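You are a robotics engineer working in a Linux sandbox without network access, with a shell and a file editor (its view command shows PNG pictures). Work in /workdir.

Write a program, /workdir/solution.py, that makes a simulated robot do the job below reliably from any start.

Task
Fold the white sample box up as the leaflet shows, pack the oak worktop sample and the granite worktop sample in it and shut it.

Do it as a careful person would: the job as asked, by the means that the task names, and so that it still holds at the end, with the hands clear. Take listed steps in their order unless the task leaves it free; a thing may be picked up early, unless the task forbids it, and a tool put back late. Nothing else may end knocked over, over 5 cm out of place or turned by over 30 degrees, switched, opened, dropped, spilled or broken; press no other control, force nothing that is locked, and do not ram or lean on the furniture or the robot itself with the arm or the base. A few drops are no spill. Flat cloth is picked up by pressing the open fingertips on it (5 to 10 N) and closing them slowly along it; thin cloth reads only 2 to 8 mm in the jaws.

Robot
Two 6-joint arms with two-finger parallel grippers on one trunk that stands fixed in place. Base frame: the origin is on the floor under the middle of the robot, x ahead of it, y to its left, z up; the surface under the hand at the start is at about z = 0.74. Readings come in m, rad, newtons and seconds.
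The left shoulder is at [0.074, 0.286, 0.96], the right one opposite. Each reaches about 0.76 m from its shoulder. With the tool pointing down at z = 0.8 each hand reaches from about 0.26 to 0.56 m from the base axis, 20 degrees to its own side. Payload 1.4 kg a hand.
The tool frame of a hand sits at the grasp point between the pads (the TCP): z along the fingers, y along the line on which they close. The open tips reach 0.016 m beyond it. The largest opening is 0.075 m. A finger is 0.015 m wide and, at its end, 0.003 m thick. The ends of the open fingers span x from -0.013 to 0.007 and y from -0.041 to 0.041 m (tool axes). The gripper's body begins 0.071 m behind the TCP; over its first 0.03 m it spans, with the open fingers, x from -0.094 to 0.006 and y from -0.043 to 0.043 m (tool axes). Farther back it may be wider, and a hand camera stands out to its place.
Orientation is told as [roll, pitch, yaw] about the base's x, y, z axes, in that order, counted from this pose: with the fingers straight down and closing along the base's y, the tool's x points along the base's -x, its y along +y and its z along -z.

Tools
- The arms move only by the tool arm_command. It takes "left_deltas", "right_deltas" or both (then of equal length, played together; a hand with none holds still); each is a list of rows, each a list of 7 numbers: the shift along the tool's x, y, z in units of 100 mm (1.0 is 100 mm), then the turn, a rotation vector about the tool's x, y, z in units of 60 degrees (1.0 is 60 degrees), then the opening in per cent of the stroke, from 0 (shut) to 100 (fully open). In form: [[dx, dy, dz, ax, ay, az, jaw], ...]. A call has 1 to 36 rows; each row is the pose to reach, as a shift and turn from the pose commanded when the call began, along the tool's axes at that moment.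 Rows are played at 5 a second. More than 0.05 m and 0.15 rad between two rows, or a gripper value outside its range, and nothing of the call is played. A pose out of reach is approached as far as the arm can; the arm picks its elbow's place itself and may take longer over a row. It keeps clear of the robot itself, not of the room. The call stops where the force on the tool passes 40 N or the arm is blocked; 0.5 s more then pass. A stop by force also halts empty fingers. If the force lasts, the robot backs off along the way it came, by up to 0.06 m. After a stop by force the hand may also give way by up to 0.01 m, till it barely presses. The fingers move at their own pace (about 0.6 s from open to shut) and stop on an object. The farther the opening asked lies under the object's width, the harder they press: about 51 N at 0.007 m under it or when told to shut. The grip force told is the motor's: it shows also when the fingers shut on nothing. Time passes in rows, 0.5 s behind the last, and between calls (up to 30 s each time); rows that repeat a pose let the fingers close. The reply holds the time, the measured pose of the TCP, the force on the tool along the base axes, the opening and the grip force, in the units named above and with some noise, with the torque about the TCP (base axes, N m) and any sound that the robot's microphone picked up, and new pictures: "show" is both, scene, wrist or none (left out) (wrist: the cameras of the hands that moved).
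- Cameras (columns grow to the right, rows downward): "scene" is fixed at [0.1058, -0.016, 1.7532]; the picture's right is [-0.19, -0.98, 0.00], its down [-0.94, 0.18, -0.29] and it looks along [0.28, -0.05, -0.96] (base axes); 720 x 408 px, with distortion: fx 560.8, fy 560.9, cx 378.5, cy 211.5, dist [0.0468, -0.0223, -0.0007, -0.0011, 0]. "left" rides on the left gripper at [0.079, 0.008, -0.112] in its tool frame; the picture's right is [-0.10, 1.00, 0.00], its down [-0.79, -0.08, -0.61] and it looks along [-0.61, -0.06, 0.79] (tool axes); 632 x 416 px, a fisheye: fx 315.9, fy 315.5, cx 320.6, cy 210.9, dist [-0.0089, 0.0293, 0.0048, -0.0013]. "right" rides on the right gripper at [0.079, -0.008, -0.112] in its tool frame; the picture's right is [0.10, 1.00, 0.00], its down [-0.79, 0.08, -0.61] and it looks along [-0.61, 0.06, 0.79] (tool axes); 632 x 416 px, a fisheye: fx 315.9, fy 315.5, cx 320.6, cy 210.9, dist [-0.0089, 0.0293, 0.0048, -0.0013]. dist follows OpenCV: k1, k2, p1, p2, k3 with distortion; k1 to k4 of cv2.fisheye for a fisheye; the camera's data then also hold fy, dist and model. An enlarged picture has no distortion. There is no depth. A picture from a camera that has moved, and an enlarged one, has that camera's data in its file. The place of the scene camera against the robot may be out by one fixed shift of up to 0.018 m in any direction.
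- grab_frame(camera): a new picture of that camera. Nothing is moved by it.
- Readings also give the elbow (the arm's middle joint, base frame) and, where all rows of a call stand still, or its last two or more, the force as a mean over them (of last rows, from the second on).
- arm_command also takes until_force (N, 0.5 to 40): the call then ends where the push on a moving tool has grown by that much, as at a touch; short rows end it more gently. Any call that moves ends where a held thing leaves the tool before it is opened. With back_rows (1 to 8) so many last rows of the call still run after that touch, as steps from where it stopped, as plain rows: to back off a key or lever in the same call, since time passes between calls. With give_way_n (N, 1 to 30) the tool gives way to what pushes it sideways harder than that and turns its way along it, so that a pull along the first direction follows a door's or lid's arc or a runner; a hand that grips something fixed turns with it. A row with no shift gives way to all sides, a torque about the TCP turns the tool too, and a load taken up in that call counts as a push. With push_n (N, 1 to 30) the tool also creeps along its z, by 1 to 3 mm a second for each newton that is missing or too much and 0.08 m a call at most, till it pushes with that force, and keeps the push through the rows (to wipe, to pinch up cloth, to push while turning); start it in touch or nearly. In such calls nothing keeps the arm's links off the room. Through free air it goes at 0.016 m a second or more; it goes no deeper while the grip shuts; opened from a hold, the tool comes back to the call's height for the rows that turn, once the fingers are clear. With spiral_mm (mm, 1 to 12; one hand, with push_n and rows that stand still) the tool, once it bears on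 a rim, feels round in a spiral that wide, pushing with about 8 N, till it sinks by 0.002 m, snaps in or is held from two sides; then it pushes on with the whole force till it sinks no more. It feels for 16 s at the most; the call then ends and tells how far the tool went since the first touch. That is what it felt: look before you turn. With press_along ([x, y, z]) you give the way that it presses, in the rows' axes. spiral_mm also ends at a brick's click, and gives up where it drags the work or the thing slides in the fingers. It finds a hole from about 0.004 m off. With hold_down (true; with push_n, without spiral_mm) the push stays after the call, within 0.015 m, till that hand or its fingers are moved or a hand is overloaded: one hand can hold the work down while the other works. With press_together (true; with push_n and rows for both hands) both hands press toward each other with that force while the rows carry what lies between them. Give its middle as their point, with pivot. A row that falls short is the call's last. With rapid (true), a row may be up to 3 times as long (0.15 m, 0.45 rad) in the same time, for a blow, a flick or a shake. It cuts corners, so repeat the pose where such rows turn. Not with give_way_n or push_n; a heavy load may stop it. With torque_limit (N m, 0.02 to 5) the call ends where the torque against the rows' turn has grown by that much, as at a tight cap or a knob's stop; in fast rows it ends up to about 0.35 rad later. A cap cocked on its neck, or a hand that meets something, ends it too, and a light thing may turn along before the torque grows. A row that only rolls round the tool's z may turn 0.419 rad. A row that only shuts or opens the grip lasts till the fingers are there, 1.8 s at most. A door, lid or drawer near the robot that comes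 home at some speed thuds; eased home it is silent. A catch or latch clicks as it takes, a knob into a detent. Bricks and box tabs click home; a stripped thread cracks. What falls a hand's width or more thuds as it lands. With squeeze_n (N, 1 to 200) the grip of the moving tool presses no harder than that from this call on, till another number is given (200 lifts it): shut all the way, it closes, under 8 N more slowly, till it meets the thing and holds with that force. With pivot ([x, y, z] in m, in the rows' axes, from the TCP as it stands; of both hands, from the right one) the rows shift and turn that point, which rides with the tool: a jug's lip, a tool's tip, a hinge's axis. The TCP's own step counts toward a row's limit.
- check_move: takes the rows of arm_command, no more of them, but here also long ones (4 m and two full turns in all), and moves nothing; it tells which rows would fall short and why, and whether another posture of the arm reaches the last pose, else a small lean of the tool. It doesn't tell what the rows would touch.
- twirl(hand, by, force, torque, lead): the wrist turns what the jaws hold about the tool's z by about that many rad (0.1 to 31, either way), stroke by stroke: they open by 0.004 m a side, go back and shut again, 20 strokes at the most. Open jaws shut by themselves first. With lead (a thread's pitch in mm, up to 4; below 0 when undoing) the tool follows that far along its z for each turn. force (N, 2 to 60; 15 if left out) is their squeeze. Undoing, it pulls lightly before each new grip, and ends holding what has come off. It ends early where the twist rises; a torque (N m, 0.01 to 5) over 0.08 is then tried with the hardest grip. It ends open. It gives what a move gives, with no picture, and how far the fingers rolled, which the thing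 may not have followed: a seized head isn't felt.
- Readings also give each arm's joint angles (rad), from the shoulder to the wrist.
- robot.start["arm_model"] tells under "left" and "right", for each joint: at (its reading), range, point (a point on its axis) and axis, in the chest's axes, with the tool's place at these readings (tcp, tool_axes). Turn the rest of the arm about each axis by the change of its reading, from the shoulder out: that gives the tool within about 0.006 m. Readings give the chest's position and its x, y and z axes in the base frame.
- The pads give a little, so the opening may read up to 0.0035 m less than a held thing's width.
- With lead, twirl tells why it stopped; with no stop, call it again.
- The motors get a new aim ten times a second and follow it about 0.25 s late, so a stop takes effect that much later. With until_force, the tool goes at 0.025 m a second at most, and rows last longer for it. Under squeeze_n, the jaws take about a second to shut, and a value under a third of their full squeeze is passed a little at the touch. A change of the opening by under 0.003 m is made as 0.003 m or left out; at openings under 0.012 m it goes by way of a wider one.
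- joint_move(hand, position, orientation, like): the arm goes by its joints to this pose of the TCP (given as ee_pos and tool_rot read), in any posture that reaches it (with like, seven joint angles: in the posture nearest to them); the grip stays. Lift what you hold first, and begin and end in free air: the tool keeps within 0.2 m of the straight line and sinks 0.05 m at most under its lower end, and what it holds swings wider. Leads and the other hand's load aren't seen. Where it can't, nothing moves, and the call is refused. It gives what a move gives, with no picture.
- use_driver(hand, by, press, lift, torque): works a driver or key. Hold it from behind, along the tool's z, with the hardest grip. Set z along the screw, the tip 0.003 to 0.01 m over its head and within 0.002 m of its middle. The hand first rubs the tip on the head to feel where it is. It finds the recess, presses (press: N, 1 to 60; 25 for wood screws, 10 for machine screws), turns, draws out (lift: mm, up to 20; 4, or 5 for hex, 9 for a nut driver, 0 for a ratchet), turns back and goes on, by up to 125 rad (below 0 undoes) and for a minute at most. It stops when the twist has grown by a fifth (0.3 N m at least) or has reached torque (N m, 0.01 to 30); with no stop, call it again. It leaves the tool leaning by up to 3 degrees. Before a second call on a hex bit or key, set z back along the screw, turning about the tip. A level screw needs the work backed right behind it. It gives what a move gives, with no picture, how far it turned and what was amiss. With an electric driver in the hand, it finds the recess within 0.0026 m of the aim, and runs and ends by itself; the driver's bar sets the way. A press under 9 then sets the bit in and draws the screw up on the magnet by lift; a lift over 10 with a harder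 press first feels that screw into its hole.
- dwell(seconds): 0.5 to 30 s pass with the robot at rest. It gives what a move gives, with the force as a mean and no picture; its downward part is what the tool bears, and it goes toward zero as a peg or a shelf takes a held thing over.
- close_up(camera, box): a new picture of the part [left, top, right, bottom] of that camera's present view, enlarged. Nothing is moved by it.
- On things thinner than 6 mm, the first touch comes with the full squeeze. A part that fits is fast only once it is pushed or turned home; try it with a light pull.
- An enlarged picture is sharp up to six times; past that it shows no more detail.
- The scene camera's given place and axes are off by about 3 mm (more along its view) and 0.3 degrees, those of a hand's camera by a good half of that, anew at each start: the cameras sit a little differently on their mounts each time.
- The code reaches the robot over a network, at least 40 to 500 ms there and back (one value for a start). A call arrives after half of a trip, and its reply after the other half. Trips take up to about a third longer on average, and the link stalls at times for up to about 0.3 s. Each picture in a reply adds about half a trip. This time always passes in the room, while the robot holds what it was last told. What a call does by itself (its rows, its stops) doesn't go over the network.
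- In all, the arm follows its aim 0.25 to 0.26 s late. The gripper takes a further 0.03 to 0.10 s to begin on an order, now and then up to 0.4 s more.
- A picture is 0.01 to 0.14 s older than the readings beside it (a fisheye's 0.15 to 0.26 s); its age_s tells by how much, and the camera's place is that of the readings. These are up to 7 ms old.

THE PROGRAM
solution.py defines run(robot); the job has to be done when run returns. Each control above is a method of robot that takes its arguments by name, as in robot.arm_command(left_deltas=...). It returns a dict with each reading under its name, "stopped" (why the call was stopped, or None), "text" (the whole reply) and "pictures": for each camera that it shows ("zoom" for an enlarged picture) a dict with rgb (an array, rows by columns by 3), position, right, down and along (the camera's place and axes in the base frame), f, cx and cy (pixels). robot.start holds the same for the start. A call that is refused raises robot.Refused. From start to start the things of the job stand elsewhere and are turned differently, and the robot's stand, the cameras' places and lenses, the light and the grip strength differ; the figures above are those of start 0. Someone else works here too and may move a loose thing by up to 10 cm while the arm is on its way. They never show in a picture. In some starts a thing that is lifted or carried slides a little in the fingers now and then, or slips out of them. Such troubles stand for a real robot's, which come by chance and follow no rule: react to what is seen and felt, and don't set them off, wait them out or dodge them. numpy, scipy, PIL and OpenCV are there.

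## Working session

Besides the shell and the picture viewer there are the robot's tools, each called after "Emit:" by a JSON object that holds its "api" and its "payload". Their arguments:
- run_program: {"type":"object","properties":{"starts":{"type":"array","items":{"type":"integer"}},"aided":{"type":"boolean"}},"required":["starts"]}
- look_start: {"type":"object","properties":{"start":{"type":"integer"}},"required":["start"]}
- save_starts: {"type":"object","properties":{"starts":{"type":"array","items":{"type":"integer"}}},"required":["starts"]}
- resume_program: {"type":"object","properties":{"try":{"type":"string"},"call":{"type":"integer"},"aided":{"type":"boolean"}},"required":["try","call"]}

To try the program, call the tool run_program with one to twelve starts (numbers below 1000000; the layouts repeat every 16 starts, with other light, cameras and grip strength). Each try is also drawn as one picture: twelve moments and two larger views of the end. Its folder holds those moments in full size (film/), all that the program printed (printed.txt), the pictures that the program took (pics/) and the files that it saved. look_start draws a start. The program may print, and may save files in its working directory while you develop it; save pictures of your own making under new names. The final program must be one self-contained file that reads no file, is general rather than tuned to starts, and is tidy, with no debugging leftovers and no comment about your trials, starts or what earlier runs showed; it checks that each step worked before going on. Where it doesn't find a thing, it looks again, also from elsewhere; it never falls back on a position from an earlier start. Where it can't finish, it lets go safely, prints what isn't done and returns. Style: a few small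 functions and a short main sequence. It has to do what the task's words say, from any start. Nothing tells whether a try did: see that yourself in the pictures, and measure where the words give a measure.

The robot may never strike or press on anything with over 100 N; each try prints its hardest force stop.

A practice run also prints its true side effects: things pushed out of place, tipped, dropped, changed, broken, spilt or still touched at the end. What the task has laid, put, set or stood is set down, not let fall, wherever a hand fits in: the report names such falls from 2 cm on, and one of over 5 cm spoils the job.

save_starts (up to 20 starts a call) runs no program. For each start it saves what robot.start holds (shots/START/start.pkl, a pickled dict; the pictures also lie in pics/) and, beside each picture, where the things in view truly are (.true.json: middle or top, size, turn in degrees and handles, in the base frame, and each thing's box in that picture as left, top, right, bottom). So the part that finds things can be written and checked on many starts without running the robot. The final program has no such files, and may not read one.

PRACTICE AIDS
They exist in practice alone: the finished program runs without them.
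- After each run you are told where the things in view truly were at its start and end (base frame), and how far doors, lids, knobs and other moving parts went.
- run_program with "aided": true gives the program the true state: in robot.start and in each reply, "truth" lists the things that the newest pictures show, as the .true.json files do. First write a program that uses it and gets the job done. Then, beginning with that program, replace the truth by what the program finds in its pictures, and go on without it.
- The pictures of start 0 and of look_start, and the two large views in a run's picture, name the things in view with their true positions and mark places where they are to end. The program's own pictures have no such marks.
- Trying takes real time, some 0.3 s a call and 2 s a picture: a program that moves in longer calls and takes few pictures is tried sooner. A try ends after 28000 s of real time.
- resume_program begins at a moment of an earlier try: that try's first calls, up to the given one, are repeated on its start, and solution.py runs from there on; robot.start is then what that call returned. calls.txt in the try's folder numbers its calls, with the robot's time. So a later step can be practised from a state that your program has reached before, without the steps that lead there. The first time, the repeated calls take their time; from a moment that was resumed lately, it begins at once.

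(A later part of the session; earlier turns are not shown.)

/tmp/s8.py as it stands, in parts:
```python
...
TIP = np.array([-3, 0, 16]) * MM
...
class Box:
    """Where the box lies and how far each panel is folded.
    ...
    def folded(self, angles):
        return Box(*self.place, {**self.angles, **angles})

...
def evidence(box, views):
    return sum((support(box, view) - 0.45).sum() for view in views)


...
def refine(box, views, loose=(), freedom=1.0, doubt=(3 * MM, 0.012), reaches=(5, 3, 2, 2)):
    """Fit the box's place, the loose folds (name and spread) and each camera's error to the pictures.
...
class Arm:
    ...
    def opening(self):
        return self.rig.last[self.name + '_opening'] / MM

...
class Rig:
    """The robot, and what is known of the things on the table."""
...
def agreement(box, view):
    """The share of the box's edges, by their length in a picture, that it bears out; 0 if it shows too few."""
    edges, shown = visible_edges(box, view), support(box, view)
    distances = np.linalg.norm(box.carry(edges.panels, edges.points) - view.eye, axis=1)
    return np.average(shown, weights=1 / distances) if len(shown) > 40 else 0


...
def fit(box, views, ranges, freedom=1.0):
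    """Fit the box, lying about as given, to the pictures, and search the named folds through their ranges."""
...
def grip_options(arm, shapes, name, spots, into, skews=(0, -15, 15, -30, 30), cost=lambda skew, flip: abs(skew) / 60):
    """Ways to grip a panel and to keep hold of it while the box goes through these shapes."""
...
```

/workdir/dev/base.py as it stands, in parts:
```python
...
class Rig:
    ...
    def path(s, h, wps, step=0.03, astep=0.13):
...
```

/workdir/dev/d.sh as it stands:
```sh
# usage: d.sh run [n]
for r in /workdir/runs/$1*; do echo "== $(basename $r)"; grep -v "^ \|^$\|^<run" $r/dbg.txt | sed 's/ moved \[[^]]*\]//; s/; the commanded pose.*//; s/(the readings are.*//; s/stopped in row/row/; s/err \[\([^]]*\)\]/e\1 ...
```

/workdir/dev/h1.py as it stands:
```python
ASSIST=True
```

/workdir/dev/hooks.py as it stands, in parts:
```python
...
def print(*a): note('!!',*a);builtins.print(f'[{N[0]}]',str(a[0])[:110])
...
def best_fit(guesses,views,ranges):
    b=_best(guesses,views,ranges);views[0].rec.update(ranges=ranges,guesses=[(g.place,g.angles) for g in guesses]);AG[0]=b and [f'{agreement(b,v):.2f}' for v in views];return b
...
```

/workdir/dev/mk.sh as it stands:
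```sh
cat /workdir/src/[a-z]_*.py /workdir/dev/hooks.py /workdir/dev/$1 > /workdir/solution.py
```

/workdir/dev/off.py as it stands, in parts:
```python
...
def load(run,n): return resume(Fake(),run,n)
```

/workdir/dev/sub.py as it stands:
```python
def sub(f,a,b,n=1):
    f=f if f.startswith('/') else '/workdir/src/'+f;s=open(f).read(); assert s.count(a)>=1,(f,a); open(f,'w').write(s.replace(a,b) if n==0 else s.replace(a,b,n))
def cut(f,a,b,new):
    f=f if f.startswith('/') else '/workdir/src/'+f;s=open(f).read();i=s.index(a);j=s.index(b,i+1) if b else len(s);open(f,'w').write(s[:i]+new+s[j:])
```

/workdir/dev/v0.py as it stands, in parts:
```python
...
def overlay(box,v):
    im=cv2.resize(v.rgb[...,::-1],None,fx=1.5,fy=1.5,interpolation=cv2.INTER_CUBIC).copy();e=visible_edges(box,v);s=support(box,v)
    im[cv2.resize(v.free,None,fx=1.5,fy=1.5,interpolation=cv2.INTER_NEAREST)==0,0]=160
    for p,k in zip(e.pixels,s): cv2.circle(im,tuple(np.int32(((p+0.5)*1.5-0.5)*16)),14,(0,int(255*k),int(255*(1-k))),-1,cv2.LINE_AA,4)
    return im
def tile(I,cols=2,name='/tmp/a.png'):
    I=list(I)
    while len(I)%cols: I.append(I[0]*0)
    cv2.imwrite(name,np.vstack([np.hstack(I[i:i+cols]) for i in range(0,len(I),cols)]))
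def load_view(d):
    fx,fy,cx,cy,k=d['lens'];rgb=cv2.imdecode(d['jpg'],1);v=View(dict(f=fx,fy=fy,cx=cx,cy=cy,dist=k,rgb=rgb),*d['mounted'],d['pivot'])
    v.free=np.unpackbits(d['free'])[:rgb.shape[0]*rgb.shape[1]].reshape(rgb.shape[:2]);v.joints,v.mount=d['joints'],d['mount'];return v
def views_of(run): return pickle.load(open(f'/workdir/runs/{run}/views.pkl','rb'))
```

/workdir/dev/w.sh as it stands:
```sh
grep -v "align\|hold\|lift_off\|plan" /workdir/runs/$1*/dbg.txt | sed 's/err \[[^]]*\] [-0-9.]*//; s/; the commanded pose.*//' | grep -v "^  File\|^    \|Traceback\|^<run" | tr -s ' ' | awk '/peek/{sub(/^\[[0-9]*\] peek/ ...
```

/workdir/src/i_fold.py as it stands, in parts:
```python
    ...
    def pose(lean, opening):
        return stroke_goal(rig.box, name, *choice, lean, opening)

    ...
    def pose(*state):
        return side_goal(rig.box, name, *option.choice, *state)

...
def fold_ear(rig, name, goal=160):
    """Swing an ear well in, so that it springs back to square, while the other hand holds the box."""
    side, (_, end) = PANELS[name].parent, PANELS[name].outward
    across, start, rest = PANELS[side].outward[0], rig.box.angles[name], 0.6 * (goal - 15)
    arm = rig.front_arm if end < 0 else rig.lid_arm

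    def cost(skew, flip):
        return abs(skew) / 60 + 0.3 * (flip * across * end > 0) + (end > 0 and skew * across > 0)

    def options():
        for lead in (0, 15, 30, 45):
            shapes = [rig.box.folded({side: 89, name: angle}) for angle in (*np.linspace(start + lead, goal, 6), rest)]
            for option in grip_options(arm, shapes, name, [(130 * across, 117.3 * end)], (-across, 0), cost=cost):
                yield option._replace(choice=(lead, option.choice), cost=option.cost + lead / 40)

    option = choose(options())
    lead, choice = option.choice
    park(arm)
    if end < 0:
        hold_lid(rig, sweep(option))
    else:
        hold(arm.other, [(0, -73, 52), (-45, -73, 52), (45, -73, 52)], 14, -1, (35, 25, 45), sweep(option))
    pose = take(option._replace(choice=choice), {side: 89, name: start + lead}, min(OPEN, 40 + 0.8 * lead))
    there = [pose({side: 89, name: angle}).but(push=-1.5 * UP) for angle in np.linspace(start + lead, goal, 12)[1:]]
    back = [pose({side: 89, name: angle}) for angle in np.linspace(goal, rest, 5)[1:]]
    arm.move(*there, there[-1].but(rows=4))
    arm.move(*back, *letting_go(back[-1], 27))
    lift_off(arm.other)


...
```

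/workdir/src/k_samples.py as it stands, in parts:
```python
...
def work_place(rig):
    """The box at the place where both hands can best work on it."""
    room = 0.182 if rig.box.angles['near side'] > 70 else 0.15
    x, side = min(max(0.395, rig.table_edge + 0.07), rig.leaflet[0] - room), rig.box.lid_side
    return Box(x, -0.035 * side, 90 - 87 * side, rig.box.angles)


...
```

```bash
cd /workdir; python - <<'E'
import sys;sys.path.insert(0,'/workdir/dev')
from sub import *
sub('i_fold.py',"""            for option in grip_options(arm, shapes, name, [(130 * across, 117.3 * end)], (-across, 0), cost=cost):""","""            for option in grip_options(arm, shapes, name, [(130 * across, 117.3 * end)], (-across, 0), skews, cost):""")
sub('i_fold.py',"""    arm = rig.front_arm if end < 0 else rig.lid_arm

    def cost""","""    arm, skews = rig.front_arm if end < 0 else rig.lid_arm, (0, -6, 6, -15, 15, -30, 30)

    def cost""")
sub('i_fold.py',"(end > 0 and skew * across > 0)","(end > 0) * max(0, skew * across / 15)")
sub('k_samples.py',"rig.table_edge + 0.07)","rig.table_edge + 0.06)")
E
cd dev; python t2.py '[1]' v | grep "fold_ear\|^1"; python t2.py '[0]' v | grep "fold_ear\|^0"; cd ..; echo "ASSIST=False" > dev/h1.py; sh dev/mk.sh h1.py
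```

```text
   fold_ear right (15, ('near front ear', (-130, -117.3), (1, 0), 6, -1)) 1.4 0.1
   fold_ear right (0, ('far front ear', (130, -117.3), (-1, 0), 0, -1)) 1.6 0.1
   fold_ear left (45, ('near back ear', (-130, 117.3), (1, 0), 0, 1)) 0.71 0.1
   fold_ear left (0, ('far back ear', (130, 117.3), (-1, 0), 0, 1)) 1.15 0.1
1 ok ['granite>[0.45, -0.44]', 'fold_ear:0.7', 'oak>[0.38, -0.03]', 'granite>[0.45, -0.03]'] 328 3758 11
   fold_ear right (15, ('near front ear', (-130, -117.3), (1, 0), 15, -1)) 1.21 0.1
   fold_ear right (0, ('far front ear', (130, -117.3), (-1, 0), 0, -1)) 1.59 0.1
   fold_ear left (45, ('near back ear', (-130, 117.3), (1, 0), 0, 1)) 0.71 0.1
   fold_ear left (0, ('far back ear', (130, 117.3), (-1, 0), 0, 1)) 1.42 0.1
0 ok ['oak>[0.41, 0.38]', 'fold_ear:0.7', 'oak>[0.33, -0.03]', 'granite>[0.4, -0.03]'] 342 4012 12
```

Emit:
{"api": "run_program", "payload": {"starts": [0,1,2,4,5,6], "aided": true}}

```text
start 0: the program ran to its end; ended at 857 s after 294 calls; force stops 2, the hardest at 40 N; side effects: none; picture: runs/117_start0/film.png
truly, at the start (base frame, m): white sample box middle [0.377, -0.12, 0.741], turned 13.0 degrees; oak worktop sample middle [0.419, 0.227, 0.75], turned -45.0 degrees; white sample box inside top [0.376, -0.118, 0.743], turned 13.0 degrees; granite worktop sample middle [0.349, -0.433, 0.75], turned 15.0 degrees; white sample box left lid wing middle [0.233, 0.052, 0.741], turned to 0.0 degrees (shut 90.0, open 0.0); white sample box lid middle [0.332, 0.072, 0.741], turned to 0.0 degrees (shut 90.0, open 0.0); white sample box lid flap middle [0.311, 0.161, 0.741], turned to 0.0 degrees (shut 90.0, open 0.0); white sample box left back ear middle [0.246, -0.047, 0.741], turned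 to 0.0 degrees (shut 90.0, open 0.0); white sample box back wall middle [0.354, -0.021, 0.741], turned to -0.0 degrees (shut 90.0, open 0.0); white sample box left front ear middle [0.292, -0.245, 0.741], turned to -0.0 degrees (shut 90.0, open 0.0); white sample box right lid wing middle [0.429, 0.098, 0.741], turned to 0.0 degrees (shut 90.0, open 0.0); white sample box wall top middle [0.406, -0.246, 0.741], turned to -0.0 degrees (shut 90.0, open 0.0); white sample box front wall middle [0.4, -0.219, 0.741], turned to -0.0 degrees (shut 90.0, open 0.0); white sample box inner wall middle [0.412, -0.272, 0.741], turned to 0.0 degrees (shut 90.0, open 0.0); white sample box left side middle [0.268, -0.145, 0.741], turned to 0.0 degrees (shut 90.0, open 0.0); white sample box right back ear middle [0.462, 0.004, 0.741], turned to 0.0 degrees (shut 90.0, open 0.0)
truly, at the end (base frame, m): white sample box middle [0.356, -0.032, 0.742], turned 4.0 degrees; oak worktop sample middle [0.434, 0.374, 0.75], turned -90.0 degrees; white sample box inside top [0.356, -0.031, 0.743], turned 4.0 degrees; granite worktop sample middle [0.349, -0.433, 0.75], turned 15.0 degrees; white sample box left side middle [0.267, -0.038, 0.766], turned to 83.5 degrees (shut 90.0, open 0.0); white sample box left back ear middle [0.26, 0.062, 0.766], turned to -1.3 degrees (shut 90.0, open 0.0); white sample box left front ear middle [0.273, -0.14, 0.766], turned to -1.2 degrees (shut 90.0, open 0.0); white sample box back wall middle [0.35, 0.069, 0.742], turned to -0.1 degrees (shut 90.0, open 0.0); white sample box front wall middle [0.363, -0.133, 0.742], turned to 0.1 degrees (shut 90.0, open 0.0); white sample box lid flap middle [0.338, 0.256, 0.742], turned to 0.1 degrees (shut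 90.0, open 0.0); white sample box wall top middle [0.365, -0.161, 0.742], turned to -0.0 degrees (shut 90.0, open 0.0); white sample box right side middle [0.446, -0.026, 0.766], turned to 81.2 degrees (shut 90.0, open 0.0); white sample box inner wall middle [0.366, -0.188, 0.742], turned to -0.0 degrees (shut 90.0, open 0.0); white sample box left lid wing middle [0.243, 0.161, 0.742], turned to 0.2 degrees (shut 90.0, open 0.0); white sample box right back ear middle [0.443, 0.074, 0.765], turned to -7.3 degrees (shut 90.0, open 0.0); white sample box right front ear middle [0.457, -0.128, 0.765], turned to -7.2 degrees (shut 90.0, open 0.0)
truly, parts that move: white sample box left lid wing turns from 90 (shut) to 0 (open) degrees: 0 at the start, 0 to 0.2 on the way, 0.2 at the end; white sample box lid turns from 90 (shut) to 0 (open) degrees: 0 at the start, -0.2 to 0.1 on the way, 0 at the end; white sample box lid flap turns from 90 (shut) to 0 (open) degrees: 0 at the start, 0 to 0.1 on the way, 0.1 at the end; white sample box left back ear turns from 90 (shut) to 0 (open) degrees: 0 at the start, -11.9 to 1 on the way, -1.3 at the end; white sample box back wall turns from 90 (shut) to 0 (open) degrees: -0 at the start, -0.2 to 0.2 on the way, -0.1 at the end; white sample box left front ear turns from 90 (shut) to 0 (open) degrees: -0 at the start, -11.7 to 0.3 on the way, -1.2 at the end; white sample box right lid wing turns from 90 (shut) to 0 (open) degrees: 0 at the start, 0 to 0.3 on the way, 0.3 at the end; white sample box wall top turns from 90 (shut) to 0 (open) degrees: -0 at the start, -0.1 to -0 on the way, -0 at the end
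[77] fold the far side up: stopped in row 12 (right hand): the force on the tool passed its limit at 40 N (the read
[155] fold the near side up: stopped in row 5 (left hand): the force on the tool passed its limit at 40 N (the readi
[294] END could not stand the near side upright

start 1: the program ran to its end; ended at 638 s after 210 calls; force stops 0; side effects: sample box on the floor; picture: runs/117_start1/film.png
truly, at the start (base frame, m): white sample box middle [0.524, 0.003, 0.741], turned 29.0 degrees; oak worktop sample middle [0.46, 0.45, 0.75], turned 71.0 degrees; white sample box inside top [0.523, 0.004, 0.743], turned 29.0 degrees; granite worktop sample middle [0.559, -0.318, 0.75], turned 174.0 degrees; white sample box left lid wing middle [0.339, 0.13, 0.741], turned to 0.0 degrees (shut 90.0, open 0.0); white sample box lid flap middle [0.385, 0.256, 0.741], turned to 0.0 degrees (shut 90.0, open 0.0); white sample box lid middle [0.429, 0.176, 0.741], turned to -0.0 degrees (shut 90.0, open 0.0); white sample box left side middle [0.427, -0.051, 0.741], turned to 0.0 degrees (shut 90.0, open 0.0); white sample box left back ear middle [0.378, 0.038, 0.741], turned to 0.0 degrees (shut 90.0, open 0.0); white sample box back wall middle [0.475, 0.092, 0.741], turned to -0.0 degrees (shut 90.0, open 0.0); white sample box left front ear middle [0.476, -0.141, 0.741], turned to -0.0 degrees (shut 90.0, open 0.0); white sample box right lid wing middle [0.516, 0.227, 0.741], turned to 0.0 degrees (shut 90.0, open 0.0); white sample box right back ear middle [0.573, 0.144, 0.741], turned to 0.0 degrees (shut 90.0, open 0.0); white sample box front wall middle [0.573, -0.086, 0.741], turned to -0.0 degrees (shut 90.0, open 0.0);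 white sample box wall top middle [0.586, -0.11, 0.741], turned to -0.0 degrees (shut 90.0, open 0.0); white sample box inner wall middle [0.599, -0.134, 0.741], turned to -0.0 degrees (shut 90.0, open 0.0)
truly, at the end (base frame, m): white sample box middle [0.485, 0.333, 0.002], turned -93.0 degrees; oak worktop sample middle [0.46, 0.45, 0.75], turned 71.0 degrees; white sample box inside top [0.487, 0.333, 0.003], turned -93.0 degrees; granite worktop sample middle [0.456, -0.419, 0.75], turned -179.0 degrees
truly, parts that move: white sample box left lid wing turns from 90 (shut) to 0 (open) degrees: 0 at the start, 0 to 0.1 on the way, 0.1 at the end; white sample box lid flap turns from 90 (shut) to 0 (open) degrees: 0 at the start, -1 to 0.4 on the way, -1 at the end; white sample box lid turns from 90 (shut) to 0 (open) degrees: -0 at the start, -1 to 0.3 on the way, -1 at the end; white sample box left side turns from 90 (shut) to 0 (open) degrees: 0 at the start, 0 to 151.2 on the way, 88 at the end; white sample box left back ear turns from 90 (shut) to 0 (open) degrees: 0 at the start, -34.9 to 0.1 on the way, -18.2 at the end; white sample box back wall turns from 90 (shut) to 0 (open) degrees: -0 at the start, -1 to 0.2 on the way, -1 at the end; white sample box left front ear turns from 90 (shut) to 0 (open) degrees: -0 at the start, -34.5 to -0 on the way, -17.9 at the end; white sample box right lid wing turns from 90 (shut) to 0 (open) degrees: 0 at the start, 0 to 0.2 on the way, 0.2 at the end
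[160] stand the far side upright: the box is not as it was; looking again
[205] slide the box within reach: no way to reach it; looking again
[208] stand the far side upright: no way to reach it; looking again
[210] END no way to reach it

start 2: the program ran to its end; ended at 1216 s after 437 calls; force stops 0; side effects: none; picture: runs/117_start2/film.png
truly, at the start (base frame, m): white sample box middle [0.482, 0.075, 0.741], turned 16.0 degrees; oak worktop sample middle [0.487, 0.423, 0.75], turned 6.0 degrees; white sample box inside top [0.482, 0.077, 0.743], turned 16.0 degrees; granite worktop sample middle [0.509, -0.257, 0.75], turned 95.0 degrees; white sample box left lid wing middle [0.329, 0.239, 0.741], turned to 0.0 degrees (shut 90.0, open 0.0); white sample box left back ear middle [0.347, 0.141, 0.741], turned to 0.0 degrees (shut 90.0, open 0.0); white sample box lid middle [0.426, 0.265, 0.741], turned to 0.0 degrees (shut 90.0, open 0.0); white sample box back wall middle [0.454, 0.173, 0.741], turned to -0.0 degrees (shut 90.0, open 0.0); white sample box left side middle [0.376, 0.044, 0.741], turned to 0.0 degrees (shut 90.0, open 0.0); white sample box lid flap middle [0.4, 0.352, 0.741], turned to 0.0 degrees (shut 90.0, open 0.0); white sample box right lid wing middle [0.522, 0.296, 0.741], turned to 0.0 degrees (shut 90.0, open 0.0); white sample box right back ear middle [0.56, 0.204, 0.741], turned to 0.0 degrees (shut 90.0, open 0.0); white sample box left front ear middle [0.405, -0.054, 0.741], turned to -0.0 degrees (shut 90.0, open 0.0); white sample box right side middle [0.589, 0.107, 0.741], turned to 0.0 degrees (shut 90.0, open 0.0); white sample box front wall middle [0.511, -0.022, 0.741], turned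 to -0.0 degrees (shut 90.0, open 0.0); white sample box wall top middle [0.519, -0.048, 0.741], turned to -0.0 degrees (shut 90.0, open 0.0)
truly, at the end (base frame, m): white sample box middle [0.385, -0.058, 0.742], turned -1.0 degrees; oak worktop sample middle [0.435, 0.459, 0.75], turned -3.0 degrees; white sample box inside top [0.385, -0.056, 0.743], turned -1.0 degrees; granite worktop sample middle [0.464, -0.456, 0.75], turned 87.0 degrees; white sample box left back ear middle [0.327, 0.017, 0.766], turned to 87.2 degrees (shut 90.0, open 0.0); white sample box left lid wing middle [0.288, 0.143, 0.746], turned to 12.5 degrees (shut 90.0, open 0.0); white sample box left side middle [0.299, -0.057, 0.766], turned to 89.3 degrees (shut 90.0, open 0.0); white sample box back wall middle [0.387, 0.043, 0.742], turned to -0.1 degrees (shut 90.0, open 0.0); white sample box lid middle [0.388, 0.139, 0.741], turned to 0.1 degrees (shut 90.0, open 0.0); white sample box right back ear middle [0.446, 0.016, 0.766], turned to 86.6 degrees (shut 90.0, open 0.0); white sample box lid flap middle [0.389, 0.231, 0.742], turned to 0.6 degrees (shut 90.0, open 0.0); white sample box wall top middle [0.385, -0.132, 0.79], turned to 91.5 degrees (shut 90.0, open 0.0); white sample box inner wall middle [0.385, -0.128, 0.766], turned to 87.6 degrees (shut 90.0, open 0.0); white sample box right lid wing middle [0.489, 0.141, 0.742], turned to 0.6 degrees (shut 90.0, open 0.0); white sample box right side middle [0.472, -0.059, 0.766], turned to 89.3 degrees (shut 90.0, open 0.0); white sample box front wall middle [0.385, -0.135, 0.766], turned to 89.4 degrees (shut 90.0, open 0.0)
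truly, parts that move: white sample box left lid wing turns from 90 (shut) to 0 (open) degrees: 0 at the start, -1.1 to 12.5 on the way, 12.5 at the end; white sample box left back ear turns from 90 (shut) to 0 (open) degrees: 0 at the start, -43.2 to 160.9 on the way, 87.2 at the end; white sample box lid turns from 90 (shut) to 0 (open) degrees: 0 at the start, -0.8 to 2.2 on the way, 0.1 at the end; white sample box back wall turns from 90 (shut) to 0 (open) degrees: -0 at the start, -2.8 to 2.7 on the way, -0.1 at the end; white sample box left side turns from 90 (shut) to 0 (open) degrees: 0 at the start, 0 to 153.5 on the way, 89.3 at the end; white sample box lid flap turns from 90 (shut) to 0 (open) degrees: 0 at the start, -0.1 to 0.7 on the way, 0.6 at the end; white sample box right lid wing turns from 90 (shut) to 0 (open) degrees: 0 at the start, 0 to 0.6 on the way, 0.6 at the end; white sample box right back ear turns from 90 (shut) to 0 (open) degrees: 0 at the start, -22.1 to 155.6 on the way, 86.6 at the end
[106] move the granite sample aside: the fingers missed the sample; looking again
[437] END could not fold the near wing up

start 4: the program ran to its end; ended at 1302 s after 439 calls; force stops 0; side effects: none; picture: runs/117_start4/film.png
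truly, at the start (base frame, m): white sample box middle [0.323, -0.006, 0.741], turned 24.0 degrees; oak worktop sample middle [0.346, 0.401, 0.75], turned -22.0 degrees; white sample box inside top [0.323, -0.004, 0.743], turned 24.0 degrees; granite worktop sample middle [0.312, -0.41, 0.75], turned 91.0 degrees; short pine block middle [0.45, 0.78, 0.91], turned -5.0 degrees; white sample box lid flap middle [0.205, 0.257, 0.741], turned to 0.0 degrees (shut 90.0, open 0.0); white sample box right lid wing middle [0.333, 0.218, 0.741], turned to 0.0 degrees (shut 90.0, open 0.0); white sample box lid middle [0.242, 0.174, 0.741], turned to -0.0 degrees (shut 90.0, open 0.0); white sample box inner wall middle [0.388, -0.149, 0.741], turned to -0.0 degrees (shut 90.0, open 0.0); white sample box left front ear middle [0.264, -0.145, 0.741], turned to -0.0 degrees (shut 90.0, open 0.0); white sample box right back ear middle [0.383, 0.132, 0.741], turned to 0.0 degrees (shut 90.0, open 0.0); caliper slider middle [0.422, 0.944, 0.888], slid to 0.06 (shut 0.0, open 0.105); white sample box wall top middle [0.376, -0.124, 0.741], turned to -0.0 degrees (shut 90.0, open 0.0)
truly, at the end (base frame, m): white sample box middle [0.377, -0.059, 0.742], turned 16.0 degrees; oak worktop sample middle [0.346, 0.401, 0.75], turned -22.0 degrees; white sample box inside top [0.376, -0.057, 0.743], turned 16.0 degrees; granite worktop sample middle [0.432, -0.455, 0.75], turned 90.0 degrees; white sample box left back ear middle [0.298, -0.002, 0.767], turned to 83.8 degrees (shut 90.0, open 0.0); white sample box right back ear middle [0.412, 0.036, 0.767], turned to 74.3 degrees (shut 90.0, open 0.0); white sample box back wall middle [0.349, 0.039, 0.742], turned to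 -0.2 degrees (shut 90.0, open 0.0); white sample box lid middle [0.322, 0.131, 0.741], turned to 0.1 degrees (shut 90.0, open 0.0); white sample box left side middle [0.293, -0.083, 0.766], turned to 89.0 degrees (shut 90.0, open 0.0); white sample box left lid wing middle [0.224, 0.106, 0.742], turned to 0.5 degrees (shut 90.0, open 0.0); white sample box right side middle [0.46, -0.034, 0.766], turned to 89.0 degrees (shut 90.0, open 0.0); white sample box wall top middle [0.397, -0.129, 0.791], turned to 86.0 degrees (shut 90.0, open 0.0); white sample box right lid wing middle [0.418, 0.162, 0.742], turned to 0.6 degrees (shut 90.0, open 0.0); white sample box inner wall middle [0.396, -0.126, 0.767], turned to 93.2 degrees (shut 90.0, open 0.0); white sample box left front ear middle [0.342, -0.145, 0.767], turned to 89.6 degrees (shut 90.0, open 0.0); white sample box front wall middle [0.398, -0.133, 0.766], turned to 89.4 degrees (shut 90.0, open 0.0)
truly, parts that move: white sample box lid flap turns from 90 (shut) to 0 (open) degrees: 0 at the start, 0 to 0.3 on the way, 0.3 at the end; white sample box right lid wing turns from 90 (shut) to 0 (open) degrees: 0 at the start, 0 to 0.7 on the way, 0.6 at the end; white sample box lid turns from 90 (shut) to 0 (open) degrees: -0 at the start, -0.2 to 1.1 on the way, 0.1 at the end; white sample box inner wall turns from 90 (shut) to 0 (open) degrees: -0 at the start, -0 to 109.6 on the way, 93.2 at the end; white sample box left front ear turns from 90 (shut) to 0 (open) degrees: -0 at the start, -26.2 to 160.3 on the way, 89.6 at the end; white sample box right back ear turns from 90 (shut) to 0 (open) degrees: 0 at the start, -17.3 to 139.2 on the way, 74.3 at the end; caliper slider slides from 0 (shut) to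 105 (open) mm: 60 at the start, 60 to 60 on the way, 60 at the end; white sample box wall top turns from 90 (shut) to 0 (open) degrees: -0 at the start, -0 to 98 on the way, 86 at the end
[439] END could not fold the far back ear in

start 5: the program ran to its end; ended at 1328 s after 488 calls; force stops 1, the hardest at 40 N; side effects: none; picture: runs/117_start5/film.png
truly, at the start (base frame, m): white sample box middle [0.37, -0.143, 0.741], turned -14.0 degrees; oak worktop sample middle [0.457, 0.229, 0.75], turned -11.0 degrees; white sample box inside top [0.371, -0.142, 0.743], turned -14.0 degrees; granite worktop sample middle [0.442, -0.452, 0.75], turned 22.0 degrees; white sample box inner wall middle [0.331, -0.295, 0.741], turned to 0.0 degrees (shut 90.0, open 0.0); white sample box wall top middle [0.338, -0.268, 0.741], turned to -0.0 degrees (shut 90.0, open 0.0); white sample box front wall middle [0.345, -0.241, 0.741], turned to -0.0 degrees (shut 90.0, open 0.0); white sample box right front ear middle [0.452, -0.27, 0.741], turned to -0.0 degrees (shut 90.0, open 0.0); white sample box left front ear middle [0.237, -0.215, 0.741], turned to -0.0 degrees (shut 90.0, open 0.0); white sample box right side middle [0.478, -0.171, 0.741], turned to 0.0 degrees (shut 90.0, open 0.0); short pine block middle [0.5, 0.63, 0.91], turned -5.0 degrees; white sample box left side middle [0.263, -0.116, 0.741], turned to 0.0 degrees (shut 90.0, open 0.0); white sample box back wall middle [0.395, -0.045, 0.741], turned to -0.0 degrees (shut 90.0, open 0.0); white sample box right back ear middle [0.503, -0.073, 0.741], turned to 0.0 degrees (shut 90.0, open 0.0); white sample box lid flap middle [0.442, 0.137, 0.741], turned to 0.0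 degrees (shut 90.0, open 0.0); leaflet middle [0.662, -0.13, 0.873], turned -91.0 degrees
truly, at the end (base frame, m): white sample box middle [0.384, -0.039, 0.741], turned 6.0 degrees; oak worktop sample middle [0.347, -0.039, 0.753], turned -84.0 degrees; white sample box inside top [0.384, -0.037, 0.743], turned 6.0 degrees; granite worktop sample middle [0.442, -0.452, 0.75], turned 22.0 degrees; white sample box lid flap middle [0.36, 0.185, 0.879], turned to 54.3 degrees (shut 90.0, open 0.0); white sample box left lid wing middle [0.284, 0.115, 0.828], turned to 86.0 degrees (shut 90.0, open 0.0); white sample box lid middle [0.366, 0.134, 0.812], turned to 13.5 degrees (shut 90.0, open 0.0); white sample box wall top middle [0.392, -0.112, 0.791], turned to 85.0 degrees (shut 90.0, open 0.0); white sample box right lid wing middle [0.449, 0.132, 0.828], turned to 88.7 degrees (shut 90.0, open 0.0); white sample box front wall middle [0.392, -0.115, 0.766], turned to 89.4 degrees (shut 90.0, open 0.0); white sample box inner wall middle [0.392, -0.108, 0.767], turned to 94.1 degrees (shut 90.0, open 0.0); white sample box left side middle [0.298, -0.048, 0.766], turned to 88.8 degrees (shut 90.0, open 0.0); short pine block middle [0.5, 0.63, 0.91], turned -5.0 degrees; white sample box back wall middle [0.374, 0.059, 0.753], turned to 27.9 degrees (shut 90.0, open 0.0); white sample box left back ear middle [0.317, 0.029, 0.767], turned to 87.5 degrees (shut 90.0, open 0.0); white sample box right back ear middle [0.435, 0.044, 0.767], turned to 82.4 degrees (shut 90.0, open 0.0)
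truly, parts that move: white sample box inner wall turns from 90 (shut) to 0 (open) degrees: 0 at the start, 0 to 109.9 on the way, 94.1 at the end; white sample box wall top turns from 90 (shut) to 0 (open) degrees: -0 at the start, -0.1 to 98.3 on the way, 85 at the end; white sample box front wall turns from 90 (shut) to 0 (open) degrees: -0 at the start, -0 to 90.6 on the way, 89.4 at the end; white sample box right front ear turns from 90 (shut) to 0 (open) degrees: -0 at the start, -25.2 to 154.4 on the way, 89.9 at the end; white sample box left front ear turns from 90 (shut) to 0 (open) degrees: -0 at the start, -29.2 to 160.9 on the way, 89.8 at the end; white sample box right side turns from 90 (shut) to 0 (open) degrees: 0 at the start, 0 to 148.2 on the way, 88.9 at the end; white sample box left side turns from 90 (shut) to 0 (open) degrees: 0 at the start, 0 to 149.5 on the way, 88.8 at the end; white sample box back wall turns from 90 (shut) to 0 (open) degrees: -0 at the start, -1.2 to 73.4 on the way, 27.9 at the end
[256] roll the front wall over and lock it: stopped in row 3 (left hand): the force on the tool passed its limit at 
[488] END the oak sample was not found

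start 6: the program ran to its end; ended at 1088 s after 387 calls; force stops 0; side effects: none; picture: runs/117_start6/film.png
truly, at the start (base frame, m): white sample box middle [0.435, -0.169, 0.741], turned -9.0 degrees; oak worktop sample middle [0.495, 0.31, 0.75], turned -86.0 degrees; white sample box inside top [0.435, -0.167, 0.743], turned -9.0 degrees; granite worktop sample middle [0.557, -0.493, 0.75], turned 20.0 degrees; short pine block middle [0.55, 0.68, 0.91], turned -5.0 degrees; white sample box inner wall middle [0.409, -0.323, 0.741], turned to 0.0 degrees (shut 90.0, open 0.0); white sample box left front ear middle [0.309, -0.252, 0.741], turned to -0.0 degrees (shut 90.0, open 0.0); white sample box wall top middle [0.414, -0.296, 0.741], turned to -0.0 degrees (shut 90.0, open 0.0); white sample box front wall middle [0.418, -0.269, 0.741], turned to -0.0 degrees (shut 90.0, open 0.0); white sample box lid flap middle [0.481, 0.116, 0.741], turned to 0.0 degrees (shut 90.0, open 0.0); white sample box left lid wing middle [0.367, 0.045, 0.741], turned to 0.0 degrees (shut 90.0, open 0.0)
truly, at the end (base frame, m): white sample box middle [0.401, -0.032, 0.742], turned 3.0 degrees; oak worktop sample middle [0.423, 0.375, 0.75], turned -92.0 degrees; white sample box inside top [0.401, -0.03, 0.743], turned 3.0 degrees; granite worktop sample middle [0.557, -0.493, 0.75], turned 20.0 degrees; white sample box wall top middle [0.405, -0.106, 0.79], turned to 92.4 degrees (shut 90.0, open 0.0); white sample box front wall middle [0.405, -0.109, 0.766], turned to 89.4 degrees (shut 90.0, open 0.0); white sample box inner wall middle [0.404, -0.102, 0.766], turned to 86.7 degrees (shut 90.0, open 0.0); white sample box left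 side middle [0.314, -0.037, 0.766], turned to 89.5 degrees (shut 90.0, open 0.0); white sample box left back ear middle [0.299, 0.061, 0.766], turned to -21.9 degrees (shut 90.0, open 0.0); white sample box right side middle [0.487, -0.028, 0.766], turned to 89.5 degrees (shut 90.0, open 0.0); white sample box back wall middle [0.395, 0.069, 0.742], turned to -0.1 degrees (shut 90.0, open 0.0); white sample box lid flap middle [0.385, 0.256, 0.742], turned to 0.5 degrees (shut 90.0, open 0.0); white sample box right back ear middle [0.486, 0.073, 0.766], turned to -8.5 degrees (shut 90.0, open 0.0); white sample box left lid wing middle [0.289, 0.163, 0.742], turned to 0.2 degrees (shut 90.0, open 0.0); white sample box lid middle [0.39, 0.165, 0.741], turned to 0.1 degrees (shut 90.0, open 0.0); white sample box right lid wing middle [0.491, 0.173, 0.742], turned to 0.2 degrees (shut 90.0, open 0.0)
truly, parts that move: white sample box inner wall turns from 90 (shut) to 0 (open) degrees: 0 at the start, 0 to 109.7 on the way, 86.7 at the end; white sample box left front ear turns from 90 (shut) to 0 (open) degrees: -0 at the start, -42.7 to 160.3 on the way, 89.6 at the end; white sample box wall top turns from 90 (shut) to 0 (open) degrees: -0 at the start, -0 to 98.2 on the way, 92.4 at the end; white sample box front wall turns from 90 (shut) to 0 (open) degrees: -0 at the start, -0 to 90.6 on the way, 89.4 at the end; white sample box lid flap turns from 90 (shut) to 0 (open) degrees: 0 at the start, 0 to 0.6 on the way, 0.5 at the end; white sample box left lid wing turns from 90 (shut) to 0 (open) degrees: 0 at the start, 0 to 0.2 on the way, 0.2 at the end; white sample box left side turns from 90 (shut) to 0 (open) degrees: 0 at the start, 0 to 153.4 on the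 way, 89.5 at the end; white sample box right front ear turns from 90 (shut) to 0 (open) degrees: -0 at the start, -19.3 to 153.8 on the way, 89.6 at the end
[387] END could not roll the front wall over and lock it
```

```bash
cd /workdir; for r in runs/117*; do echo "== $r"; grep "!!\|STOP\|real\|out of reach" $r/dbg.txt | grep -v "left the tool" | sed 's/; the commanded pose.*//; s/(the readings are.*//; s/; looking again//' | tr -s ' ' | cut -c1-150 | head -20; done
```

```text
== runs/117_start0
[77] STOP stopped in row 12 (right hand): the force on the tool passed its limit at 40 N (the readin ['move', 'play', 'play']
[77] !! fold the far side up: stopped in row 12 (right hand): the force on the tool passed its limit at 40 N 
[131] STOP stopped in row 14 (right hand): the arm was blocked
[155] STOP stopped in row 5 (left hand): the force on the tool passed its limit at 40 N (the readings ['move', 'play', 'play']
[155] !! fold the near side up: stopped in row 5 (left hand): the force on the tool passed its limit at 40 N 
[294] !! END could not stand the near side upright
[294] real 555
== runs/117_start1
[160] !! stand the far side upright: the box is not as it was
[192] STOP stopped in row 14 (right hand): the arm was blocked (hand on something outside); the comma ['move', 'play', 'play']
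[205] !! slide the box within reach: no way to reach it
[208] !! stand the far side upright: no way to reach it
[210] !! END no way to reach it
[210] real 399
== runs/117_start2
[106] !! move the granite sample aside: the fingers missed the sample
[437] !! END could not fold the near wing up
[437] real 802
== runs/117_start4
[132] STOP stopped in row 14 (right hand): the arm was blocked
[439] !! END could not fold the far back ear in
[439] real 886
== runs/117_start5
[256] STOP stopped in row 3 (left hand): the force on the tool passed its limit at 40 N (the readings ['move', 'play', 'play']
[256] !! roll the front wall over and lock it: stopped in row 3 (left hand): the force on the tool passed its limit at 40 N 
[488] !! END the oak sample was not found
[488] real 859
== runs/117_start6
[141] STOP stopped in row 14 (right hand): the arm was blocked
[387] !! END could not roll the front wall over and lock it
[387] real 746
```

```bash
cd /workdir; sh dev/d.sh 117_start0 34 150; sh dev/d.sh 117_start1 16 150
```

```text
== 117_start0
[106] see fs=80/79 ffe=-2/-2 fbe=-3/-2 e-21.2 -2.7 -0.8 1.00 0.86
[109] oak [400. 228. 135.] e-19. 1. 0
[115] oak [420. 376. 90.] e-14. 2. 0
[124] see e-19.6 -1.3 0.1 0.96
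[131] STOP row 14 (right hand): the arm was blocked
[136] swing
[141] see fs=86/84 ffe=-11/-7 fbe=-9/-7 e-21.8 -4.4 -0.4 0.95
[144] align take r [ 0.5 3.9 -0.2] [-0.3 0. -1.8 0.3 -0.2 -0.1] e-21.3 -0.5 -0.6
[152] see e-21.6 -3.7 -0.6 0.99
[155] STOP row 5 (left hand): the force on the tool passed its limit at 40 N (the readings ['move', 'play', 'play']
[155] !! fold the near side up: row 5 (left hand): the force on the tool passed its limit at 40 N 
[161] see ns=1/0 e-20.3 -1.2 -0.5 0.94 0.97
[169] see ns=7/7 e-21.5 -1.3 -0.5 0.95 0.97
[176] see ns=23/24 e-21.1 -1.2 -0.5 0.91 0.97
[183] see ns=37/38 e-21.2 -1.4 -0.7 0.94 0.97
[190] see ns=55/56 e-20.8 -1.4 -0.7 0.98 0.97
[195] align press_side r [0. 0. 0.] [ 5.2 5.8 0.8 0. -0.2 0.2] e-19. -0.4 -0.6
[203] see ns=77/78 nfe=-0/-1 nbe=-1/-1 e-22. -3.5 -0.8 0.80 0.95
[210] see e-21.9 -2. -0.5 1.00 0.97
[216] align press_side r [0. 0. 0.] [ 3.3 5. 0.4 0.1 -0.1 -0.1] e-20.4 -2. -0.5
[224] see ns=81/83 nfe=-1/-1 nbe=-1/-1 e-21.8 -3. -0.4 0.82 0.96
[230] align press_side r [0. 0. 0.] [ 3.5 5.7 0.3 0.1 -0.1 -0.2] e-20.5 -1.6 -0.4
[238] see ns=81/83 nfe=-1/-1 nbe=-1/-1 e-20.8 -3.3 -0.3 0.82 0.96
[244] align press_side r [0. 0. 0.] [ 3.5 5.1 0.4 0.2 -0.2 -0.1] e-20.6 -1.5 -0.3
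[252] see ns=81/83 nfe=-1/-1 nbe=-1/-1 e-21.7 -3.8 -0.2 0.83 0.95
[258] align press_side r [0. 0. 0.] [ 4. 6.3 0.3 0.1 -0.1 -0.2] e-20.4 -2.5 -0.2
[266] see ns=81/83 nfe=-1/-1 nbe=-1/-1 e-21.3 -3.9 -0.1 0.83 0.96
[272] align press_side r [0. 0. 0.] [ 4.1 6.9 0.2 -0. -0.1 -0.3] e-20.1 -2.3 -0.1
[280] see ns=81/83 nfe=-1/-1 nbe=-1/-1 e-21.1 -3.9 -0.9 0.83 0.96
[286] align press_side r [0. 0. 0.] [ 3.4 4.7 0.2 0.2 -0.1 -0.1] e-21. -2.2 -0.9
[294] see ns=81/84 nfe=-1/-1 nbe=-1/-1 e-20.9 -4. -0.8 0.82 0.96
[294] !! END could not stand the near side upright
[294] ['fold_box', 'fold_sides', 'fold', 'ensure']
[294] real 555
== 117_start1
[148] align lever r [-11.2 -1.7 -2.8] [ 0.7 -0.1 0.2 0.1 0.1 -0. ] e-7.8 1.5 -0.9
[154] see nbe=-23/-18* fs=75/35* e3.5 3.9 2.0 0.78 0.81
[157] align hold l [-3.4 4. -0.2] [ 0.8 0. -0.1 0.5 0.2 0.2] e0.1 7.9 1.8
[160] align press_side r [0. 0. 0.] [0. 0. 0. 0. 0. 0.] e0.1 7.9 1.8
[160] !! stand the far side upright: the box is not as it was; looking again
[170] see fs=57/35* ffe=1/0 fbe=-4/0 e-5. 4.4 -0.2 0.99 0.77
[184] see fs=29/27 ffe=-2/0 fbe=-1/0 e-7. 3.6 -0.5 1.00 0.83
[192] STOP row 14 (right hand): the arm was blocked (hand on something outside); the comma ['move', 'play', 'play']
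[195] ['heard: thud']
[197] swing
[205] see fs=26/27 ffe=-24/0* fbe=-20/0* e 332.9 -225.1 -85.2 0.67
[205] !! slide the box within reach: no way to reach it; looking again
[208] !! stand the far side upright: no way to reach it; looking again
[210] !! END no way to reach it
[210] ['fold_box', 'fold_sides', 'fold', 'ensure', '<lambda>', 'inspect', 'inspect', 'face', 'choose', 'choose']
[210] real 399
```

View /workdir/runs/117_start1/film.png

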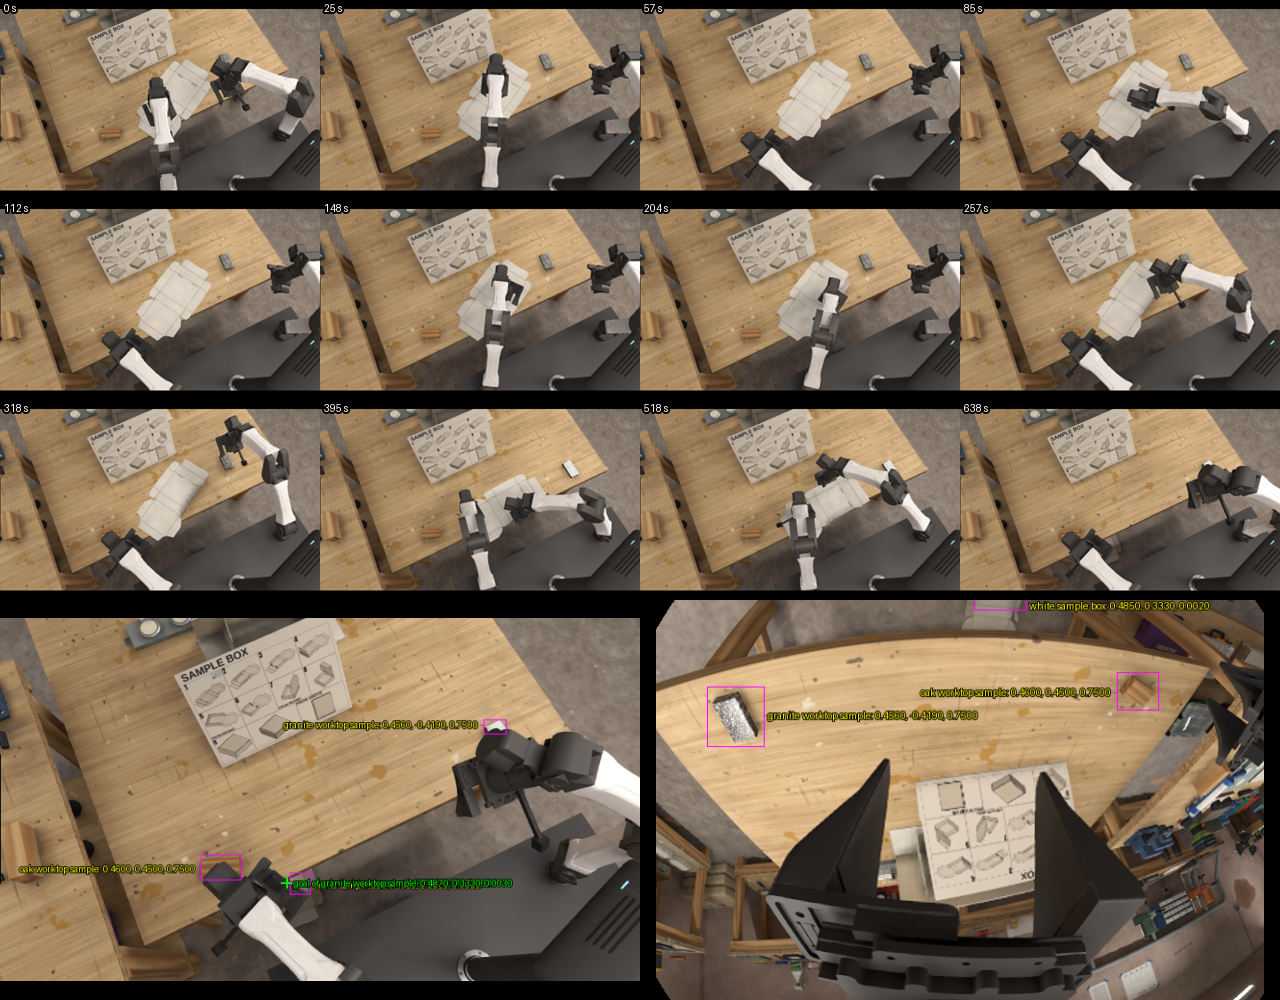

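```bash
cd /workdir/dev; cat > lg.py <<'E'
from v0 import *
run=sys.argv[1];log=pickle.load(open(f'/workdir/runs/{run}/log.pkl','rb'))
for n in eval(sys.argv[2]):
    arms,d,box,last=pickle.loads(log[n]);B=Box(*box[0],box[1]);out=f'{n}'
    class R: start=last
    rig=Rig(R)
    for a,v in zip(rig.arms,arms):
        a.calibration,a.fix=v['calibration'],v['fix']
        if a.name[0] in sys.argv[3]:
            p,M=a.pose(TIP);out+=f" {a.name[0]} {B.axes.T@(p-B.centre)*1e3} z{(B.axes.T@M[:,2]).round(1)} F{(B.axes.T@last[a.name+'_force']).round()} o{a.opening():.1f} g{last[a.name+'_grasp_force']:.0f}"
    print(' '.join(out.split()),(last.get('stopped') or '')[:70])
E
python lg.py 117_start0 '[*range(128,134),*range(216,221)]' r; grep -n "see fs=75" -B6 ../runs/117_start1/dbg.txt | cut -c1-120 | tr -s ' '
cat > t10.py <<'E'
from v0 import *
run=sys.argv[1];V=views_of(run);I=[]
for k,d in enumerate(V):
    if 'guesses' in d and abs(d['n']-int(sys.argv[2]))<=1:
        vs=[load_view(d),load_view(V[k+1])]
        for g in d['guesses']:
            b=fit(Box(*g[0],g[1]),vs,d['ranges']);print({n:round(b.angles[n]) for n in d['ranges']},[round(agreement(b,v),2) for v in vs],round(evidence(b,vs),1),b.place)
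        for t in eval(sys.argv[3]) if len(sys.argv)>3 else ():
            c=refine(Box(*g[0],g[1]).folded(t),vs,[(n,6) for n in d['ranges']])[0];print('try',{n:round(c.angles[n]) for n in d['ranges']},[round(agreement(c,v),2) for v in vs],round(evidence(c,vs),1))
        b=best_fit([Box(*g[0],g[1]) for g in d['guesses']],vs,d['ranges']) or b
        I=[cv2.resize(overlay(b,v),None,fx=0.7,fy=0.7,interpolation=cv2.INTER_AREA) for v in vs]
tile(I)
E
python t10.py 117_start1 154 "[{'far side':35}]"
```

```text
128 r [108.4 0.7 95.2] z[ 0.3 0. -1. ] F[-4. -5. 0.] o0.0 g34 
129 r [107.9 0.8 94.5] z[ 0.3 0. -1. ] F[-4. -5. 0.] o0.0 g34 
130 r [58.9 -0.6 25.6] z[ 0.3 0. -1. ] F[6. 3. 4.] o0.0 g34 
131 r [67. 1.3 23.6] z[ 0.3 0. -1. ] F[ 1. -1. 2.] o0.0 g34 stopped in row 14 (right hand): the arm was blocked; the commanded pos
132 r [92.7 1.5 78.7] z[ 0.2 0. -1. ] F[-3. -2. -2.] o0.0 g34 
133 r [92.9 1.6 78.9] z[ 0.2 0. -1. ] F[-2. -1. -1.] o0.0 g35 
216 r [-111.7 2.8 90.3] z[-0.3 0. -1. ] F[-1. -2. 1.] o0.0 g40 
217 r [-57.8 -0.6 28.3] z[-0.3 -0. -1. ] F[-6. -2. 5.] o0.0 g40 
218 r [-66.9 -6.7 12.4] z[-0.3 -0. -1. ] F[-7. 1. 18.] o0.0 g40 
219 r [-107.4 1.9 91.9] z[-0.3 0. -1. ] F[ 1. 1. -1.] o0.0 g39 
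220 r [-107.2 2. 92. ] z[-0.3 0. -1. ] F[ 0. 0. -1.] o0.0 g39 
{'far side': 75} [np.float64(0.78), np.float64(0.81)] 154.3 [ 0.4 -0.   5. ]
try {'far side': 34} [np.float64(1.0), np.float64(0.83)] 190.9
```

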